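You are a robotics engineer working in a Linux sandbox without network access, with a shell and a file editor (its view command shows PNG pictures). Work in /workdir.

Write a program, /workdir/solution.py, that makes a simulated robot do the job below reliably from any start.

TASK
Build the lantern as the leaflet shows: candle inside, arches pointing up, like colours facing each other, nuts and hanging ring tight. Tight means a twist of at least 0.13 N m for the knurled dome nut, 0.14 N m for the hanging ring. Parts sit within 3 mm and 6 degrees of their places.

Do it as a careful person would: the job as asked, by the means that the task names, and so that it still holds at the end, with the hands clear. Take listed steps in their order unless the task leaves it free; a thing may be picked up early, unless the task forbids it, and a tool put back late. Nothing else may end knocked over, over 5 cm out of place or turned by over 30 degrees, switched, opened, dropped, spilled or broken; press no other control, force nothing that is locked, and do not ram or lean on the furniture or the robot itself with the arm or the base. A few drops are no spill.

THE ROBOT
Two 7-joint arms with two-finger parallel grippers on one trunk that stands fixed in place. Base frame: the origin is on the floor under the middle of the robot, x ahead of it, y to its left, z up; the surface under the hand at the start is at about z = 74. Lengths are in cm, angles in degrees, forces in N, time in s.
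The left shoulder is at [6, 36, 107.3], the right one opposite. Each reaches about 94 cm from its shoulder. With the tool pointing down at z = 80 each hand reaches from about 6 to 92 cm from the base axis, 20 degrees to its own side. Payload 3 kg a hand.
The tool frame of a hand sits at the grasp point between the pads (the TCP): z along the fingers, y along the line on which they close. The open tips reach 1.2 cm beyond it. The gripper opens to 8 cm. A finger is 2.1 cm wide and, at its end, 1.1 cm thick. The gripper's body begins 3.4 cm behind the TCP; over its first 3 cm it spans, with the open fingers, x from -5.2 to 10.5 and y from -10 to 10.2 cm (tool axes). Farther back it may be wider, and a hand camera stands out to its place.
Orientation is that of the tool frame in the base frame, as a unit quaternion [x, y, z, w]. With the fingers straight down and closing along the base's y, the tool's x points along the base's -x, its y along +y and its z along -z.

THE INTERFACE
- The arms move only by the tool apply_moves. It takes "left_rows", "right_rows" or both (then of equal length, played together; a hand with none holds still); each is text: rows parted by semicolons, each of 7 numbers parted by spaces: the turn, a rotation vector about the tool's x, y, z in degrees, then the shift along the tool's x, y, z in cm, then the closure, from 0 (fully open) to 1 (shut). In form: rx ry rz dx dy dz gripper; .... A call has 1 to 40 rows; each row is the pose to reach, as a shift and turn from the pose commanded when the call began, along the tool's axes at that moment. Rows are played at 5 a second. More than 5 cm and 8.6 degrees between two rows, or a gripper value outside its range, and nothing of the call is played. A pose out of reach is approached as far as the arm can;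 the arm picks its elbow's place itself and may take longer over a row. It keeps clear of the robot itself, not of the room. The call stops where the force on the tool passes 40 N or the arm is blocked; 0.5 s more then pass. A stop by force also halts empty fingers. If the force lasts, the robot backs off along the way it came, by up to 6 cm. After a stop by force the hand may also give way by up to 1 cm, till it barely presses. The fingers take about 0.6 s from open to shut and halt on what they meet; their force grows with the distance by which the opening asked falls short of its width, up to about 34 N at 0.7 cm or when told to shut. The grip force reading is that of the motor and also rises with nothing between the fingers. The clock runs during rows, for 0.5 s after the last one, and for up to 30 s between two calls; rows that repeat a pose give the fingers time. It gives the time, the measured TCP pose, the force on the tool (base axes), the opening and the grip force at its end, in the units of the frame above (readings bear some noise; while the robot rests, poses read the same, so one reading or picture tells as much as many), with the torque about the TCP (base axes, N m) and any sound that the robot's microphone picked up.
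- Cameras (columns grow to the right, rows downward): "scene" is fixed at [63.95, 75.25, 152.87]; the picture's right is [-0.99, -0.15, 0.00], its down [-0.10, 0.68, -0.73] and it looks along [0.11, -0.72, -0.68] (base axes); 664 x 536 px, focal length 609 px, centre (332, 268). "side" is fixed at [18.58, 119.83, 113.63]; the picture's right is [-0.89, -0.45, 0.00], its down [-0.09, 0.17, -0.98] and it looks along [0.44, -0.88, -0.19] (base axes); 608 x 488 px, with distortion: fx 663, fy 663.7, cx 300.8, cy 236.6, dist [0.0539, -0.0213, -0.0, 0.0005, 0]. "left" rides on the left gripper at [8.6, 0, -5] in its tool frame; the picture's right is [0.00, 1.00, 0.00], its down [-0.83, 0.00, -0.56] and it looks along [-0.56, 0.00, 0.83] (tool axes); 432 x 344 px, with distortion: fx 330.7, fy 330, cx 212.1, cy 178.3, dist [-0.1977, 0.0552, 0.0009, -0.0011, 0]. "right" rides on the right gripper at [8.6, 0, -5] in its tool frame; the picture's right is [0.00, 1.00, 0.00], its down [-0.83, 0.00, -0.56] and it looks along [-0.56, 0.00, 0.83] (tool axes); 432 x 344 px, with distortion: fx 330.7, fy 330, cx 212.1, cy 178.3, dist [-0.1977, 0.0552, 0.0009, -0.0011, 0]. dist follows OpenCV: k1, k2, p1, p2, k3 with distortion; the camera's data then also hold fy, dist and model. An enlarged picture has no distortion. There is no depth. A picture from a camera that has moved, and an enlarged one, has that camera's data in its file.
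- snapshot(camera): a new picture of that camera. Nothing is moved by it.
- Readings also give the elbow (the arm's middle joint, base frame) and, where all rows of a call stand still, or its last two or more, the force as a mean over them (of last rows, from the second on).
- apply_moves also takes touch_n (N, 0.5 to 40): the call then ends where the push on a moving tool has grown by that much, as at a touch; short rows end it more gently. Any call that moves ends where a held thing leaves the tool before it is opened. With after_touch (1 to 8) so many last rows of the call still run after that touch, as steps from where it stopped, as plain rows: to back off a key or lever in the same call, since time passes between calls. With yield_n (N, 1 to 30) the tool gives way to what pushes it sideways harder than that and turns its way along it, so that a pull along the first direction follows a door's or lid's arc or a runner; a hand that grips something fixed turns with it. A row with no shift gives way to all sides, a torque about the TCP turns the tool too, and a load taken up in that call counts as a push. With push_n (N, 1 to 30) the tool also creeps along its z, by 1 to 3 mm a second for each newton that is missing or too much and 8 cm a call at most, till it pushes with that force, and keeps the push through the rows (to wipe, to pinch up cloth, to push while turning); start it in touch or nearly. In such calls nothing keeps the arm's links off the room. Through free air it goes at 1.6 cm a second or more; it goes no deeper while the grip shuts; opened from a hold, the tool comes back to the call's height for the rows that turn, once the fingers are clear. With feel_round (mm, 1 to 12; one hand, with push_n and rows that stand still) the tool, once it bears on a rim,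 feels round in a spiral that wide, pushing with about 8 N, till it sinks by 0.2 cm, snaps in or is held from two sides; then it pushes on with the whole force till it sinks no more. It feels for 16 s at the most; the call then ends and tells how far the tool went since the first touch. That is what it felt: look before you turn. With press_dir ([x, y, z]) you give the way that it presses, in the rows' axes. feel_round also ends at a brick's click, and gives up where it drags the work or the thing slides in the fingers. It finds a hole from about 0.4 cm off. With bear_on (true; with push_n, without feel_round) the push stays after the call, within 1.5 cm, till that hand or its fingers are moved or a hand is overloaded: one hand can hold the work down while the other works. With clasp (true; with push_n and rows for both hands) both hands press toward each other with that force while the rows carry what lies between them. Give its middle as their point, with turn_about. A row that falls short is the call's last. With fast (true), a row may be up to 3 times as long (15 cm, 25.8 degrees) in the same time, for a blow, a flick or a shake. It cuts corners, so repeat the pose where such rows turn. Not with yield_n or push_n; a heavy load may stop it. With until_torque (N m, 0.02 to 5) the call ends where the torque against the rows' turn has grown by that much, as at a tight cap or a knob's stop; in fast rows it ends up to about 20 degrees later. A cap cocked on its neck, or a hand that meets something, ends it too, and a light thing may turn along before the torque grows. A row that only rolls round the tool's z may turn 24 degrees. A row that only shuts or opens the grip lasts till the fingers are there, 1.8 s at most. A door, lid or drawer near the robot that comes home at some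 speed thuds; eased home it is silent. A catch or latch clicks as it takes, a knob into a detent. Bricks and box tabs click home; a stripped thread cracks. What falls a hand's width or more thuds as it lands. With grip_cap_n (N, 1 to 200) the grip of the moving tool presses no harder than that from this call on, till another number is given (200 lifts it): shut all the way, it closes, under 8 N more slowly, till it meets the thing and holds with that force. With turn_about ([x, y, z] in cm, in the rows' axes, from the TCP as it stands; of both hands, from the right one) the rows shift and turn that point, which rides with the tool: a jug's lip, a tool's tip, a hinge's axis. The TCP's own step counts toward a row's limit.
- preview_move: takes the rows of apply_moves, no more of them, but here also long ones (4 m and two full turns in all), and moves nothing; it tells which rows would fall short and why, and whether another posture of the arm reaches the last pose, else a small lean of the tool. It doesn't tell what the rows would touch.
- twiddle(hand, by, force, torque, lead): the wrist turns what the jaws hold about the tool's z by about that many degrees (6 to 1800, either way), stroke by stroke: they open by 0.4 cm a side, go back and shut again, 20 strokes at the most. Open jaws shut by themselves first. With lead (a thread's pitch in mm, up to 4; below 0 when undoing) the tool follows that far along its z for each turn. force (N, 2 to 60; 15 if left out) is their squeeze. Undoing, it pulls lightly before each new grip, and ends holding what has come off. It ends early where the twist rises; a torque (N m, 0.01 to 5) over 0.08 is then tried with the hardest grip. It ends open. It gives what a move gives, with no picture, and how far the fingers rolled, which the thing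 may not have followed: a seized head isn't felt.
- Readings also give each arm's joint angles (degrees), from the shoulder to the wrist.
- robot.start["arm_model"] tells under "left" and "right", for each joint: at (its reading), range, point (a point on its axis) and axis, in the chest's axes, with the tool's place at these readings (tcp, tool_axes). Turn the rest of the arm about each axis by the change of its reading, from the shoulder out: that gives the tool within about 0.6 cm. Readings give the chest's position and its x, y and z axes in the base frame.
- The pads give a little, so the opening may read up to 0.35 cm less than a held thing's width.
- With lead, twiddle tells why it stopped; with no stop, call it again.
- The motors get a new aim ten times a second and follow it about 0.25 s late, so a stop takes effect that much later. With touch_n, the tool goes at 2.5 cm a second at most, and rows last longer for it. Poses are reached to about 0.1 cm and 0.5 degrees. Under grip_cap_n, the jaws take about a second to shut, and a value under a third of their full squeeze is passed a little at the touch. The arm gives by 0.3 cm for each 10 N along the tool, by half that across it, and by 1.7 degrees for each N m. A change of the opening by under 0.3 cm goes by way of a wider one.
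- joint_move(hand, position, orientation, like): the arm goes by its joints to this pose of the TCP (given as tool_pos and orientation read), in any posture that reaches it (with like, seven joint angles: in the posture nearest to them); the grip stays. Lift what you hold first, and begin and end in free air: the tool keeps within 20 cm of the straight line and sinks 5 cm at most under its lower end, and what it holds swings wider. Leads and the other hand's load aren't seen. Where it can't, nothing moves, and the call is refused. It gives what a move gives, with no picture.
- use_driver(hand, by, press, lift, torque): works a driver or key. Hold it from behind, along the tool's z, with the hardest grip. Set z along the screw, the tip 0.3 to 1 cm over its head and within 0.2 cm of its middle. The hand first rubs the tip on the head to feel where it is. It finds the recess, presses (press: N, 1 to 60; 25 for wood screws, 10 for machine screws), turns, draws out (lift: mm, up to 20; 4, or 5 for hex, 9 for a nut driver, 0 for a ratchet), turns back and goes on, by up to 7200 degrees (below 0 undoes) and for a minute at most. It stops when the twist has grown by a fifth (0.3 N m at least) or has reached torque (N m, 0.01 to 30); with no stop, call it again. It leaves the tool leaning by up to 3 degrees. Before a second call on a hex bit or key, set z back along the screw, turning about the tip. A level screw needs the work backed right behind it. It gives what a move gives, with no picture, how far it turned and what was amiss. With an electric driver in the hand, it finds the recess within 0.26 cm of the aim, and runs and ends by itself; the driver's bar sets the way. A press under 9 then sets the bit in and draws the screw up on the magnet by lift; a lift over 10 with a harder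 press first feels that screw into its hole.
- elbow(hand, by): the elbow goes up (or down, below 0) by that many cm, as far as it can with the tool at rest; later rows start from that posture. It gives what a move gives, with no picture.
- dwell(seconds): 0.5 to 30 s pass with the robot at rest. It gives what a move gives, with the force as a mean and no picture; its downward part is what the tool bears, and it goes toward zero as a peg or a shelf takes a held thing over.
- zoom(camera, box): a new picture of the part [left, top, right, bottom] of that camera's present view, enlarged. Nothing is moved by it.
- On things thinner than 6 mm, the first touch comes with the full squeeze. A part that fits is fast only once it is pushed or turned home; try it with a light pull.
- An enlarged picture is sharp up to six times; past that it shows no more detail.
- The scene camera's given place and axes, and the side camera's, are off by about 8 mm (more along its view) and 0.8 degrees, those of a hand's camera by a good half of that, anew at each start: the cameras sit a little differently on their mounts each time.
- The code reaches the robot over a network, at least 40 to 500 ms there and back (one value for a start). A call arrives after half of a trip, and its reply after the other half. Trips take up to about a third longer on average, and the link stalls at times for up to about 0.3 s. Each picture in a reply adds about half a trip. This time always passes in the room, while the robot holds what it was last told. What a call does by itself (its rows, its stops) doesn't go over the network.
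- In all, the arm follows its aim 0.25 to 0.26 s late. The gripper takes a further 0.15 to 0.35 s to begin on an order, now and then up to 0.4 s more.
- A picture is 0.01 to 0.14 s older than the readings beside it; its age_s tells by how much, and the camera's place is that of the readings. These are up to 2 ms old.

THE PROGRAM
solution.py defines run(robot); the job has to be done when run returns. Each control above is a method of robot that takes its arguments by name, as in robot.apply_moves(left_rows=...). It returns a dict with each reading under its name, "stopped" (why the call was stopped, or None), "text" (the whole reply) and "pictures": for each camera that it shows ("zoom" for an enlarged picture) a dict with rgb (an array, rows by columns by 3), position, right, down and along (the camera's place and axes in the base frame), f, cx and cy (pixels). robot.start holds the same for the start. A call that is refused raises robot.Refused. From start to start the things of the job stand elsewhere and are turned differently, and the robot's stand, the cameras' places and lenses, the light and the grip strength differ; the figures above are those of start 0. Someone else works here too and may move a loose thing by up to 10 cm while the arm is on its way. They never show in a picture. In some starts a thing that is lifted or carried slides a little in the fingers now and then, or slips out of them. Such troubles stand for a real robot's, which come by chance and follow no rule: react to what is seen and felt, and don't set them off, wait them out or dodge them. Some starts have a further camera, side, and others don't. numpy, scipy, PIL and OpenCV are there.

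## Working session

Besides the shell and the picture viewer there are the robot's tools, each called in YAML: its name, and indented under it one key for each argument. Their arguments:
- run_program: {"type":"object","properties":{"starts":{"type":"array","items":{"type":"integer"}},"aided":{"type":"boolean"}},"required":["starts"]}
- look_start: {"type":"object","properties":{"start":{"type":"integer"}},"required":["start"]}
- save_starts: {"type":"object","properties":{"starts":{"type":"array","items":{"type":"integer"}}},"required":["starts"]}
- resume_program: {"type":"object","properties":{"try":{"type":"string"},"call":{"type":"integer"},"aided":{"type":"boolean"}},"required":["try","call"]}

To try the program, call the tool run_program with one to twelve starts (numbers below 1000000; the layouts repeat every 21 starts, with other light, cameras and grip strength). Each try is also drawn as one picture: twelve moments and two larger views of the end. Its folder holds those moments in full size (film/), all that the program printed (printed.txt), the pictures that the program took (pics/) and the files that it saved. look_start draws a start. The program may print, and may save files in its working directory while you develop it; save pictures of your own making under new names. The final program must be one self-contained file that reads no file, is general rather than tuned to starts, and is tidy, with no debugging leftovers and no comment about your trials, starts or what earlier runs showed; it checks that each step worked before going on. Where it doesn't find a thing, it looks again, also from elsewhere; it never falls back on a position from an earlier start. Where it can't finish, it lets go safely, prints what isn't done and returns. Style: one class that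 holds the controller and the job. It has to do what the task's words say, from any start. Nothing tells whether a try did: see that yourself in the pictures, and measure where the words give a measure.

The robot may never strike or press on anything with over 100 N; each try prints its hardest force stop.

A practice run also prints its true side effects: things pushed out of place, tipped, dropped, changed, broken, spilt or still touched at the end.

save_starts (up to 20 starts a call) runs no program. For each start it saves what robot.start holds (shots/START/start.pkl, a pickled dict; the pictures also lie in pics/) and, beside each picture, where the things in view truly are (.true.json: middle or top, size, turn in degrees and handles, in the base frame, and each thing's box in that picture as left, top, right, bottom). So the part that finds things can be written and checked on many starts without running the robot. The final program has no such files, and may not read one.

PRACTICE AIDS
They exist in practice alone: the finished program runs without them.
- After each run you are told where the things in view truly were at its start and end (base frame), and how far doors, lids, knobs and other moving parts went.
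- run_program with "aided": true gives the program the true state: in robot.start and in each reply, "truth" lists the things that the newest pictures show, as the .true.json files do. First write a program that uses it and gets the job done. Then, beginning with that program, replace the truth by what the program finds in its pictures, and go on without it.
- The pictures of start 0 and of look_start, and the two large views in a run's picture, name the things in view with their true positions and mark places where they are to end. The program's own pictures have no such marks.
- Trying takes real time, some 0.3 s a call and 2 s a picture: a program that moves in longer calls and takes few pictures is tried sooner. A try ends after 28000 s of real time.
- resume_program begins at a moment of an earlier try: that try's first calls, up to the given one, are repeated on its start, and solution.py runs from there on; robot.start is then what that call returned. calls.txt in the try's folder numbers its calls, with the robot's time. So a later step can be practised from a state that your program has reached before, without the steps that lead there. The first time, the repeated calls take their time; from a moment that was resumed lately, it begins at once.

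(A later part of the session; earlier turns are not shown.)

```bash
cd /workdir; ls; ls src runs; wc -l src/*.py; cat mk.py ed.py dev_tail.py
```

```text
c1.py
c2.py
c3.py
core.py
d2.py
d3.py
d4.py
data
dev1.py
dev_tail.py
dev_tail_v1.py
dims.py
ed.py
fing.py
found.pkl
geo.py
kk.py
lib0.py
lib1.py
log.txt
m1.py
m2.py
m3.py
m4.py
m_a.txt
m_b.txt
mk.py
mock.py
mont.py
mounts.pkl
p1.py
p2.py
p3.py
pics
rect.py
runs
shots
solution.py
src
src_v1
start0
t1.py
t2.py
t3.py
t4.py
t5.py
t6.py
t7.py
t_reach.py
t_tight.py
v
vt.py
x0.pkl
runs:
003_start0
004_start0
005_start0
006_start0
007_start0
008_start0
009_start0
010_start0
011_start0
012_start0
013_start0
014_start0
015_start0
016_start0
017_start0
018_start0
018_start1
018_start2
018_start3
019_start10
019_start11
019_start12
019_start13
019_start14
019_start15
019_start4
019_start5
019_start6
019_start7
019_start8
019_start9
020_start16
020_start17
020_start18
020_start19
020_start20
021_start13
021_start3
022_start10
022_start13
022_start3
022_start8
023_start0
024_start0
024_start10
024_start20
024_start3

src:
a_space.py
b_shapes.py
c_sight.py
d_find.py
e_room.py
f_motion.py
g_look.py
h_handle.py
i_job.py
   94 src/a_space.py
  220 src/b_shapes.py
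  180 src/c_sight.py
   90 src/d_find.py
  209 src/e_room.py
  150 src/f_motion.py
  254 src/g_look.py
  316 src/h_handle.py
  291 src/i_job.py
 1804 total
"""mk.py [final] [stop=N] [from=RUNDIR:STEP] [test=file] [key=value]"""
import sys,glob,pickle
src=''.join(open(f).read() for f in sorted(glob.glob('src/*.py')))
if sys.argv[1:]==['final']: open('solution.py','w').write(src); sys.exit()
cfg={}; extra=''
for a in sys.argv[1:]:
    k,v=a.split('=')
    if k=='from':
        d,s=v.split(':'); d=glob.glob('/workdir/runs/'+d+'*')[0]; cfg['state']='%s/state%02d.pkl'%(d,int(s)); cfg['step']=int(s); cfg['call']=pickle.load(open(cfg['state'],'rb'))[0]; print('resume',d.split('/')[-1],'call',cfg['call'])
    elif k=='test': extra=open(v).read()
    else: cfg[k]=eval(v)
open('solution.py','w').write(src+'\nCFG=%r\n'%cfg+open('dev_tail.py').read()+extra)
def sub(f,*pairs):
    import glob
    p=glob.glob('/workdir/src/%s_*.py'%f)[0] if len(f)==1 else '/workdir/'+f; s=open(p).read()
    for a,b in zip(pairs[::2],pairs[1::2]):
        assert s.count(a)==1,(f,s.count(a),a[:70]); s=s.replace(a,b)
    open(p,'w').write(s)
def between(f,a,b,new):
    import glob
    p=glob.glob('/workdir/src/%s_*.py'%f)[0] if len(f)==1 else '/workdir/'+f; s=open(p).read()
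    i=s.index(a); j=s.index(b,i) if b else len(s); open(p,'w').write(s[:i]+new+s[j:])


# ================================================================ DEV
import pickle, time, traceback, os
np.set_printoptions(precision=2, suppress=True, linewidth=200)
LOG = open('log.txt', 'a')
G = SimpleNamespace(n=CFG.get('call', 0), t=0, depth=0, b=None, pics=0, truth=[], worst=0)
def log(*a):
    print('%4d %4.0f %s' % (G.n, G.t, ' ' * G.depth), *a, file=LOG, flush=True)
class Stop(Exception): pass
class Proxy:
    def __init__(s, r): s.r = r; s.start = r.start; s.Refused = r.Refused
    def __getattr__(s, name):
        def call(**kw):
            if G.n > CFG.get('maxn', 2500): raise Stop('call guard')
            o = getattr(s.r, name)(**kw); G.n += 1; G.t = o.get('time_s', G.t)
            if o.get('truth'): G.truth = o['truth']
            if name == 'apply_moves':
                h = G.b.hand
                extra = [l for l in o['text'].split('\n') if not l.startswith(('left_', 'right_', 'chest', 'time_s', 'left joints', 'right joints'))]
                if extra or CFG.get('all'):
                    log('.', h[0], np.array(o[h + '_tool_pos']), 'F', o[h + '_ft_force'], 'T', o[h + '_wrist_torque'][2], 'w', o[h + '_width'], {k: v for k, v in kw.items() if 'rows' not in k and k != 'press_dir'}, *[e[:150] for e in extra])
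            return o
        return call
def short(a):
    if isinstance(a, SimpleNamespace): return getattr(a, 'kind', 'view')
    if isinstance(a, np.ndarray): return str(a) if a.size <= 7 else 'arr'
    if isinstance(a, (list, tuple)): return '[%s]' % ' '.join(short(x) for x in a[:4])
    if isinstance(a, dict): return 'both'
    if callable(a): return 'fn'
    return '%.2f' % a if isinstance(a, float) else str(a)
def wrapm(name, after=None, show=True):
    f = getattr(LanternBuilder, name)
    def g(self, *a, **k):
        if show: log(name, self.hand[0], *[short(x) for x in a])
        G.depth += 1
        try: r = f(self, *a, **k)
        except RuntimeError as e:
            if not getattr(e, 'said', 0): log('!!', name, e); e.said = 1
            raise
        finally: G.depth -= 1
        if after: after(self, r, *a)
        return r
    setattr(LanternBuilder, name, g)
NAMES = dict(base='lantern base', roof='roof', cup='cup', candle='candle', ring='ring', nut='nut', pillar='grooved', panel='glazed')
def truth_near(kind, point):
    c = [t for t in G.truth if NAMES.get(kind, '??') in t['name'] and (kind != 'candle' or 'cup' not in t['name'])]
    return min(c, key=lambda t: norm(np.array(t['centre']) - point[:3])) if c else None
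def true_of(thing, pose):
    mid = middle_of(thing, pose); t = truth_near(thing.kind, mid)
    if not t: return ''
    return 'true d=%s z=%s dyaw=%.0f tilt=%s' % (np.array(t['centre'][:2]) - mid[:2], t['foot_top_z'][0], wrap(t['yaw'] - pose[3], KINDS[thing.kind].period or 360), t.get('tilt'))
def overlay(views, thing, pose, tag):
    ims = []
    for v in views:
        im = v.rgb[:, :, ::-1].astype(np.uint8).copy()
        for p in project(v, placed(seen_outline(v, thing, pose), pose)[:, 0]):
            if abs(p).max() < 1e4: cv2.circle(im, (int(round(p[0])), int(round(p[1]))), 0, (255, 0, 255), -1)
        ims.append(cv2.resize(im, (int(im.shape[1] * 440 / im.shape[0]), 440)) if im.shape[0] != 440 else im)
    cv2.imwrite('o%04d_%s.jpg' % (G.n, tag.replace(' ', '')), np.hstack(ims))
def keep(views, tag, **more):
    pickle.dump(([SimpleNamespace(**dict(vars(v), fields={}, rgb=v.rgb.astype(np.uint8))) for v in views], G.truth, more,
                 {k: v for k, v in G.b.__dict__.items() if k not in ('robot', 'now')}), open('k%04d_%s.pkl' % (G.n, tag), 'wb'))
_search, _fit = search, fit
def search(views, thing, pose, radius, turn):
    r = _search(views, thing, pose, radius, turn)
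    if len(views) > 1 or thing.kind != 'base' or radius < .5:
        log('~', thing.kind, r[0][:4], 'moved', (r[0] - pose)[[0, 1, 3]], 'seen %.2f' % r[1], true_of(thing, r[0]))
        if r[1] < CFG.get('draw', 0.62) or (thing.kind in ('nut', 'ring', 'roof') and r[0][2] > 80):
            overlay(views, thing, r[0], thing.kind)
            if r[0][2] > 80 or r[1] < .5: keep(views, thing.kind.replace(' ', ''), thing=thing, pose=r[0])
    return r
def fit(views, thing, guess, spread, reach=0.25, landmarks=()):
    r = _fit(views, thing, guess, spread, reach, landmarks)
    if landmarks: log('~ mount', r[2], 'seen %.2f' % r[1])
    elif G.b.held is thing: G.heldfits.append((r, views))
    return r
G.heldfits = []
def after_inspect(b, r, *a):
    (pose, seen, _), views = max(G.heldfits, key=lambda x: x[0][1] + 0.05 * x[0][0][2]); G.heldfits = []
    log('~ held', b.held.kind, b.held.pose, 'moved', pose[[0, 1, 2, 4, 5]], 'seen %.2f' % seen, true_of(b.held, b.foot()))
    if seen < CFG.get('draw', 0.62) or a: overlay(views, b.held, pose, 'held' + b.held.kind); keep(views, 'held' + b.held.kind, thing=b.held, pose=pose)
def after_recognise(b, r, views, thing, point):
    log('~ recognised', thing.kind, r, '' if r is None else true_of(thing, r), truth_near(thing.kind, point))
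    keep(views, 'hunt' + thing.kind.replace(' ', ''), thing=thing, point=point, pose=r)
    if r is not None: overlay(views, thing, r, 'hunt' + thing.kind)
def after_turn(b, r, axis, *legs):
    t = truth_near('nut' if len(b.fitted('ring')) == 0 else 'ring', b.measured()) or {}
    base = truth_near('base', b.base.pose) or {}
    log(' turn', r, b.measured()[:4], 'w', b.now[b.hand + '_width'], b.now[b.hand + '_finger_force'], 'F', b.now[b.hand + '_ft_force'], 'T', b.now[b.hand + '_wrist_torque'][2], '|', t.get('centre'), t.get('yaw'), t.get('foot_top_z'), '|', base.get('centre'), base.get('yaw'))
for m in 'fit_inside make_handy fit_pillar fit_panel fit_roof fit_nut fit_ring relocate pull_base hunt feel_way_in set_aside hand_over'.split(): wrapm(m)
wrapm('grip', lambda b, r, thing, g: log(' gripped', r, b.measured(), 'w', b.now[b.hand + '_width'], b.now[b.hand + '_finger_force'], 'offset', g.offset))
wrapm('hover', lambda b, r, target, *a: log(' hover tool', r, 'foot miss', (b.foot() - target)[:3], b.foot()[4:]), False)
wrapm('let_go', lambda b, r: log(' let go', r.kind, r.pose), False)
wrapm('survey', lambda b, r, v: log(' missing', [t.kind for t in b.lost], 'base', b.base.pose[[0, 1, 3]], *['%s%s' % (t.kind, t.pose[:2]) for t in b.loose]), False)
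wrapm('check_holder', lambda b, r, kind: log(' holder', [bool(p.red) for p in r]), False)
wrapm('locate', lambda b, r, thing, yaw: log(' located', thing.kind, thing.pose, true_of(thing, thing.pose)), False)
wrapm('inspect_held', after_inspect, False)
wrapm('recognise', after_recognise, False)
wrapm('turn', after_turn, False)
for m in 'confirm slide_in start_thread pick measure_lantern travel rise look fetch take calibrate recover begin'.split(): wrapm(m, None, False)
_insist = LanternBuilder.insist
def insist(self, step, *a):
    if G.step >= CFG.get('stop', 99): raise Stop('stage end')
    t0 = time.process_time()
    r = _insist(self, step, *a); G.step += 1
    log('== step %d done' % G.step, r, 'cpu %.0f' % (time.process_time() - t0))
    pickle.dump((G.n, {k: v for k, v in self.__dict__.items() if k not in ('robot', 'now')}), open('state%02d.pkl' % G.step, 'wb'))
    return r
LanternBuilder.insist = insist
_steps = LanternBuilder.steps
LanternBuilder.steps = lambda self: _steps(self)[CFG.get('step', 0):]
def run(robot):
    G.b = b = LanternBuilder(Proxy(robot)); G.step = CFG.get('step', 0)
    if 'state' in CFG: b.__dict__.update(pickle.load(open(CFG['state'], 'rb'))[1])
    try:
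        if 'test' in globals(): test(b)
        else: b.build()
    except Stop as e: print(e, 't=%.0f' % G.t, 'calls', G.n)
    except Exception: log(traceback.format_exc()); print(traceback.format_exc()[-600:])
```

```bash
cd /workdir; cat src/a_*.py src/b_*.py
```

```text
"""Builds the lantern with two arms, guided by their hand cameras and by touch.

Lengths are in cm, angles in degrees. A pose is [x, y, z, yaw, lean x, lean y]: a turn about
the vertical and then a lean that swings the lower end towards (lean x, lean y). A hand's pose
is that of its grasp point, a thing's pose that of the middle of its foot.
"""
from functools import lru_cache
from itertools import chain, islice, product
from types import SimpleNamespace

import cv2
import numpy as np
from numpy.linalg import inv, norm
from scipy.ndimage import gaussian_filter1d
from scipy.optimize import least_squares
from scipy.spatial.transform import Rotation

TABLE = 74.0
SIDE = {"left": 1, "right": -1}
OTHER = {"left": "right", "right": "left"}
DOWN = np.diag([-1.0, 1.0, -1.0])  # the tool's axes at yaw 0 without lean


# ---------------------------------------------------------------- poses

def along(yaw):
    return np.array([np.cos(np.radians(yaw)), np.sin(np.radians(yaw))])


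def heading(vector):
    return float(np.degrees(np.arctan2(vector[1], vector[0])))


def wrap(angle, period=360):
    return (angle + period / 2) % period - period / 2


def make_pose(xy, z, yaw=0.0, lean=(0.0, 0.0)):
    return np.array([xy[0], xy[1], z, yaw, lean[0], lean[1]], float)


def at_height(pose, z):
    return make_pose(pose, z, pose[3], pose[4:])


def attitude(pose):
    c, s = along(pose[3])
    tilt = cv2.Rodrigues(np.radians([pose[5], -pose[4], 0.0]))[0]
    return tilt @ [[c, -s, 0], [s, c, 0], [0, 0, 1]]


def frame(pose):
    matrix = np.eye(4)
    matrix[:3, :3], matrix[:3, 3] = attitude(pose), pose[:3]
    return matrix


def pose_of(matrix, yaw_near):
    down = -matrix[:3, 2]
    lean = np.degrees(np.arccos(np.clip(-down[2], -1, 1))) * along(heading(down))
    yaw = heading(attitude(make_pose((0, 0), 0, 0, lean)).T @ matrix[:3, 0])
    return make_pose(matrix[:2, 3], matrix[2, 3], yaw_near + wrap(yaw - yaw_near), lean)


def compose(outer, inner):
    """The pose that `inner`, given relative to `outer`, has in the room."""
    return pose_of(frame(outer) @ frame(inner), outer[3] + inner[3])


def relative(outer, pose):
    return pose_of(inv(frame(outer)) @ frame(pose), pose[3] - outer[3])


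def invert(pose):
    return relative(pose, np.zeros(6))


def to_room(points, pose):
    return pose[:3] + points @ attitude(pose).T


def to_own(points, pose):
    return (points - pose[:3]) @ attitude(pose)


def backed(pose, distance):
    """The pose moved up along its own axis."""
    return np.r_[to_room(np.array([0, 0, distance]), pose), pose[3:]]


def fallen(pose):
    return norm(pose[4:]) > 2


# ---------------------------------------------------------------- the things
# A thing has a kind, a pose and parts: things that sit on it, with poses relative to it.
# Its solids are rows of [x, y, half length, half width, rounding, bottom, top].
# Its outline is an array of [point, tangent] pairs on the edges that show from a given eye.

PLATE, PILLAR, ROD_TIP, STUD_TIP = 1.6, 10.5, 13.3, 17.1  # heights in the lantern
RODS = [np.array(xy) for xy in ((4.2, 4.2), (-4.2, 4.2), (-4.2, -4.2), (4.2, -4.2))]
PEGS = (-7.8, -2.6, 2.6, 7.8)
SLOTS = (-7.2, -2.4, 2.4, 7.2)


def kind_of(solids, period=0, core=None, width=None, grip=None, squeeze=200, rests=(0,)):
    """period: the turn after which it looks the same, 0 if round. core: radius and height of a
    disc that it covers. width, grip, squeeze: across the fingers, their height on it, their force.
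    rests: the leans at which it can rest on the table."""
    return SimpleNamespace(solids=np.array(solids, float), period=period, core=core,
                           width=width, grip=grip, squeeze=squeeze, rests=rests)


KINDS = {
    "base": kind_of([[0, 0, 5.76, 5.76, 0, 0, PLATE]]
                    + [[*rod, 0, 0, 0.22, 0, ROD_TIP] for rod in RODS], 90, (4.0, PLATE)),
    "roof": kind_of([[0, 0, 5.57, 5.57, 0, 0, 0.3], [0, 0, 0, 0, 2.9, 0, 2.6],
                     [0, 0, 0, 0, 1.2, 0, 5.0]], 90, (4.0, 0.3), 2.4, 3.9),
    "pillar board": kind_of([[0, 0, 11.0, 3.05, 0, 0, 1.4]]
                            + [[x, 0, 0, 0, 0.25, 0, 11.0] for x in PEGS], 180, (2.0, 1.4)),
    "panel rack": kind_of([[0, 0, 4.35, 9.55, 0, 0, 0.8], [0, 0, 4.35, 8.3, 0, 0, 3.0]],
                          180, (3.0, 0.8)),
    "cup": kind_of([[0, 0, 0, 0, 2.1, 0, 2.05]], 0, (1.2, 2.0), 4.2, 2.65, 14, (0, 83, 180)),
    "candle": kind_of([[0, 0, 0, 0, 1.35, 0, 5.0]], 0, (0.8, 5.0), 2.7, 5.0, 16, (0, 90)),
    "ring": kind_of([[0, 0, 0.7, 0, 1.08, 0, 4.6]], 180, (0.2, 1.2), 0.56, 3.5, 200, (0, 104)),
    "nut": kind_of([[0, 0, 0, 0, 0.9, 0, 2.0]], 0, (0.3, 1.2), 1.8, 1.45, 200, (0, 88)),
    "pillar": kind_of([[0, 0, 0.9, 0.9, 0, 0, PILLAR]], 90, None, 1.8, 9.8, 200, (0, 90)),
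    "panel": kind_of([[0, 0, 3.65, 0.15, 0, 0, 10.4]], 180, None, 0.3, 9.7, 200, (90,)),
    "rod": kind_of([[0, 0, 0, 0, 0.22, 0, ROD_TIP]], 0, None, 0.43, 11.3),
}


def thing_of(kind, pose=np.zeros(6), parts=(), red=None):
    """home, seat: where it was taken from, and where in the lantern it is meant to go.
    jaw: the opening that frees it. fast: False while it is loose on its thread."""
    return SimpleNamespace(identity=object(), kind=kind, pose=pose, parts=list(parts), red=red,
                           home=None, seat=None, jaw=None, fast=True)


def solids(thing):
    rows = [KINDS[thing.kind].solids]
    for part in thing.parts:
        own = solids(part) + [*part.pose[:2], 0, 0, 0, part.pose[2], part.pose[2]]
        rows.append(own[:, [0, 1, 3, 2, 4, 5, 6]] if abs(wrap(part.pose[3], 180)) > 45 else own)
    return np.vstack(rows)


def extent(thing):
    first = KINDS[thing.kind].solids[0]
    return norm(first[2:4]) + first[4]


def height_of(thing):
    return solids(thing)[:, 6].max()


def middle_of(thing, pose):
    return backed(pose, height_of(thing) / 2)[:3]


def line(start, end, count):
    way = np.subtract(end, start)
    edges = np.empty((count, 2, 3))
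    edges[:, 0] = start + way * (np.arange(count)[:, None] + 0.5) / count
    edges[:, 1] = way / norm(way)
    return edges


def arc(centre, radius, count, middle=0.0, half=180.0):
    c, s = along(middle + half * ((2 * np.arange(count) + 1) / count - 1))
    return np.stack([centre + radius * np.c_[c, s, 0 * c], np.c_[-s, c, 0 * c]], 1)


def flanks(xy, radius, low, high, eye, count):
    """The two sides of an upright cylinder, unless it is seen from nearly straight above."""
    offset = eye[:2] - xy
    if norm(offset) < radius + 0.1 * (eye[2] - high):
        return np.zeros((0, 2, 3))
    half = np.degrees(np.arccos(min(1.0, radius / norm(offset))))
    feet = [xy + radius * along(heading(offset) + side * half) for side in (1, -1)]
    return np.vstack([line([*foot, low], [*foot, high], count) for foot in feet])


def rim(radius, z, eye, count, facing):
    """The end of a cylinder: all of it if it faces the eye, else its near side."""
    return arc([0, 0, z], radius, *((count,) if facing else (count // 2, heading(eye), 60)))


def dome(centre, radius, eye, count):
    """The outline of the upper part of a ball."""
    way = (eye - centre) / norm(eye - centre)
    side = np.append(along(heading(way) - 90), 0)
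    c, s = along(np.linspace(20, 160, count))[:, :, None]
    up = np.cross(side, way)
    return np.stack([centre + radius * (c * side + s * up), c * up - s * side], 1)


def oblong(half_x, half_y, z, count, corner):
    x, y = half_x - corner, half_y - corner
    return np.vstack([line([s * half_x, -y, z], [s * half_x, y, z], count) for s in (1, -1)]
                     + [line([-x, s * half_y, z], [x, s * half_y, z], count) for s in (1, -1)])


def placed(edges, pose):
    edges = edges @ attitude(pose).T
    edges[:, 0] += pose[:3]
    return edges


def fourfold(edges):
    return np.vstack([placed(edges, make_pose((0, 0), 0, 90 * k)) for k in range(4)])


PILLAR_TOP = fourfold(np.vstack(
    [line([0.9, 0.3 * s, PILLAR], [0.9, 0.8 * s, PILLAR], 4) for s in (1, -1)]
    + [line([0.55, 0.215 * s, PILLAR], [0.85, 0.215 * s, PILLAR], 2) for s in (1, -1)]
    + [line([0.495, -0.15, PILLAR], [0.495, 0.15, PILLAR], 2)]))
PILLAR_SIDES = fourfold(np.vstack(
    [line([0.9, y, 0.3], [0.9, y, PILLAR - 0.3], 12) for y in (0.9, 0.215, -0.215)]
    + [line([0.9, 0.3 * s, 0], [0.9, 0.8 * s, 0], 7) for s in (1, -1)]))
PANEL_TOP = np.vstack([line([-3.5, 0.15 * s, 10.4], [3.5, 0.15 * s, 10.4], 14) for s in (1, -1)]
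                      + [line([3.65 * s, -0.08, 10.4], [3.65 * s, 0.08, 10.4], 4) for s in (1, -1)])
PANEL_ENDS = np.vstack([line([x, y, 0.5], [x, y, 10.1], 20)
                        for x, y in product((3.65, -3.65), (0.15, -0.15))]
                       + [line([x, -0.08, 0.05], [x, 0.08, 0.05], 6) for x in (3.6, -3.6)])


ARCH = [(0, 9.05), (1.7, 7.0), (2.0, 6.0), (2.0, 1.5), (0, 1.5)]
PANEL_FACE = np.vstack([line([s * x0, 0.16, z0], [s * x1, 0.16, z1], count) for s in (1, -1)
                        for (x0, z0), (x1, z1), count in zip(ARCH, ARCH[1:], (10, 2, 6, 6))]
                       + [line([-3.5, 0.15, 0], [3.5, 0.15, 0], 14)])


def own_edges(kind, eye, whole):
    """The edges of a kind; without `whole` just those that show where it stands among others."""
    middle, below = np.zeros(2), eye[2] < 0
    if kind == "base":
        return ([oblong(5.76, 5.76, PLATE, 24, 1.0), arc([0, 0, 2.0], 2.25, 16)]
                + [flanks(rod, 0.216, 4.0, 12.0, eye, 9) for rod in RODS]
                + [flanks(rod, 0.216, 12.5, 13.1, eye, 3) for rod in RODS])
    if kind == "roof":
        return [oblong(5.57, 5.57, 0.3, 24, 0.8), fourfold(arc([*RODS[0], 0.3], 0.305, 10 * whole))]
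    if kind == "pillar board":
        return [oblong(11.0, 3.05, 1.4, 45, 0.2)]
    if kind == "panel rack":
        return [oblong(4.35, 9.55, 0.8, 24, 0.2)]
    if kind == "cup":
        return [rim(2.085, 2.06, eye, 48, eye[2] > 2), rim(1.82, 0.05, eye, 40 * whole, below)]
    if kind == "candle":
        return [rim(1.34, 4.98, eye, 32, eye[2] > 5), rim(1.34, 0.03, eye, 32 * whole, below),
                flanks(middle, 1.34, 0.4 if whole else 2.4, 4.7, eye, 12 if whole else 8)]
    if kind == "pillar":
        return [PILLAR_TOP, PILLAR_SIDES][:1 + whole]
    if kind == "panel":
        face_on = whole and abs(eye[1]) > 0.3 * norm(eye - [0, 0, 5])
        return [PANEL_TOP, PANEL_ENDS, PANEL_FACE * [1, np.sign(eye[1]), 1]][:1 + whole + face_on]
    if kind == "nut":
        return [dome(np.array([0, 0, 1.02]), 0.87, eye, 16), rim(0.87, 1.08, eye, 24, False),
                flanks(middle, 0.87, 0.15, 1.0, eye, 6), rim(0.8, 0.03, eye, 24 * whole, below)]
    c, s = along(np.linspace(-40, 220, 22))  # the ring: both outlines of its hoop, and its foot
    points, tangents = np.c_[1.49 * c, 0 * c, 2.81 + 1.49 * s], np.c_[-s, 0 * c, c]
    normals = np.cross(tangents, points - eye)
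    normals *= 0.28 / norm(normals, axis=1, keepdims=True)
    return [np.stack([points + side * normals, tangents], 1) for side in (1, -1)] + [
        rim(1.08, 0.05, eye, 28, below)]


@lru_cache
def hull(kind):
    """Points all over the surface of a kind."""
    eyes = [np.append(99 * along(yaw), 2) for yaw in range(0, 360, 45)]
    points = np.vstack([edges for eye in eyes for edges in own_edges(kind, eye, True)])[:, 0]
    return points[np.unique(np.rint(points / 0.4), axis=0, return_index=True)[1]]


def resting(thing, lean, turn, roll=0):
    """The pose of a thing that touches the ground at a lean, from the spot under its middle."""
    pose = make_pose((0, 0), 0, turn + 90 + roll, lean * along(turn))
    if lean:
        pose[:3] = -np.append(middle_of(thing, pose)[:2], to_room(hull(thing.kind), pose)[:, 2].min())
    return pose


def postures(thing, propped=False):
    """The ways in which a thing may rest on the table, or lean on other things."""
    shape, poses = KINDS[thing.kind], []
    for lean in range(0, 91 if thing.kind == "pillar" else 181, 15) if propped else shape.rests:
        if lean % 180:
            turns = np.linspace(0, 360, int(4 + (22 if propped else 44) * along(lean)[1]), endpoint=False)
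            rolls = range(0, (propped and shape.period) or 1, 15 if thing.kind == "panel" else 45)
        else:
            turns, rolls = np.arange(0, shape.period or 1, min(15, 40 / extent(thing))), [0]
        poses += [resting(thing, lean, turn, roll) for turn, roll in product(turns, rolls)]
    return np.array(poses)


def unhidden(points, eye, rows):
    """Which points none of the box-shaped solids hides from the eye."""
    rows = rows[rows[:, 4] == 0]
    low = np.c_[rows[:, :2] - rows[:, 2:4], rows[:, 5]] + 0.06
    high = np.c_[rows[:, :2] + rows[:, 2:4], rows[:, 6]] - 0.06
    shares = (np.stack([low, high])[:, None] - points[:, None]) / (eye - points + 1e-9)[:, None]
    enter, leave = shares.min(0).max(2), shares.max(0).min(2)
    return ~((enter < leave) & (leave > 0)).any(1)


def outline(thing, eye, whole=False):
    edges = own_edges(thing.kind, eye, whole)
    edges += [placed(np.vstack(own_edges(part.kind, eye, False)), part.pose)
              for part in thing.parts if part.kind in ("pillar", "panel", "roof")]
    edges = np.vstack(edges)
    return edges[unhidden(edges[:, 0], eye, solids(thing))]
```

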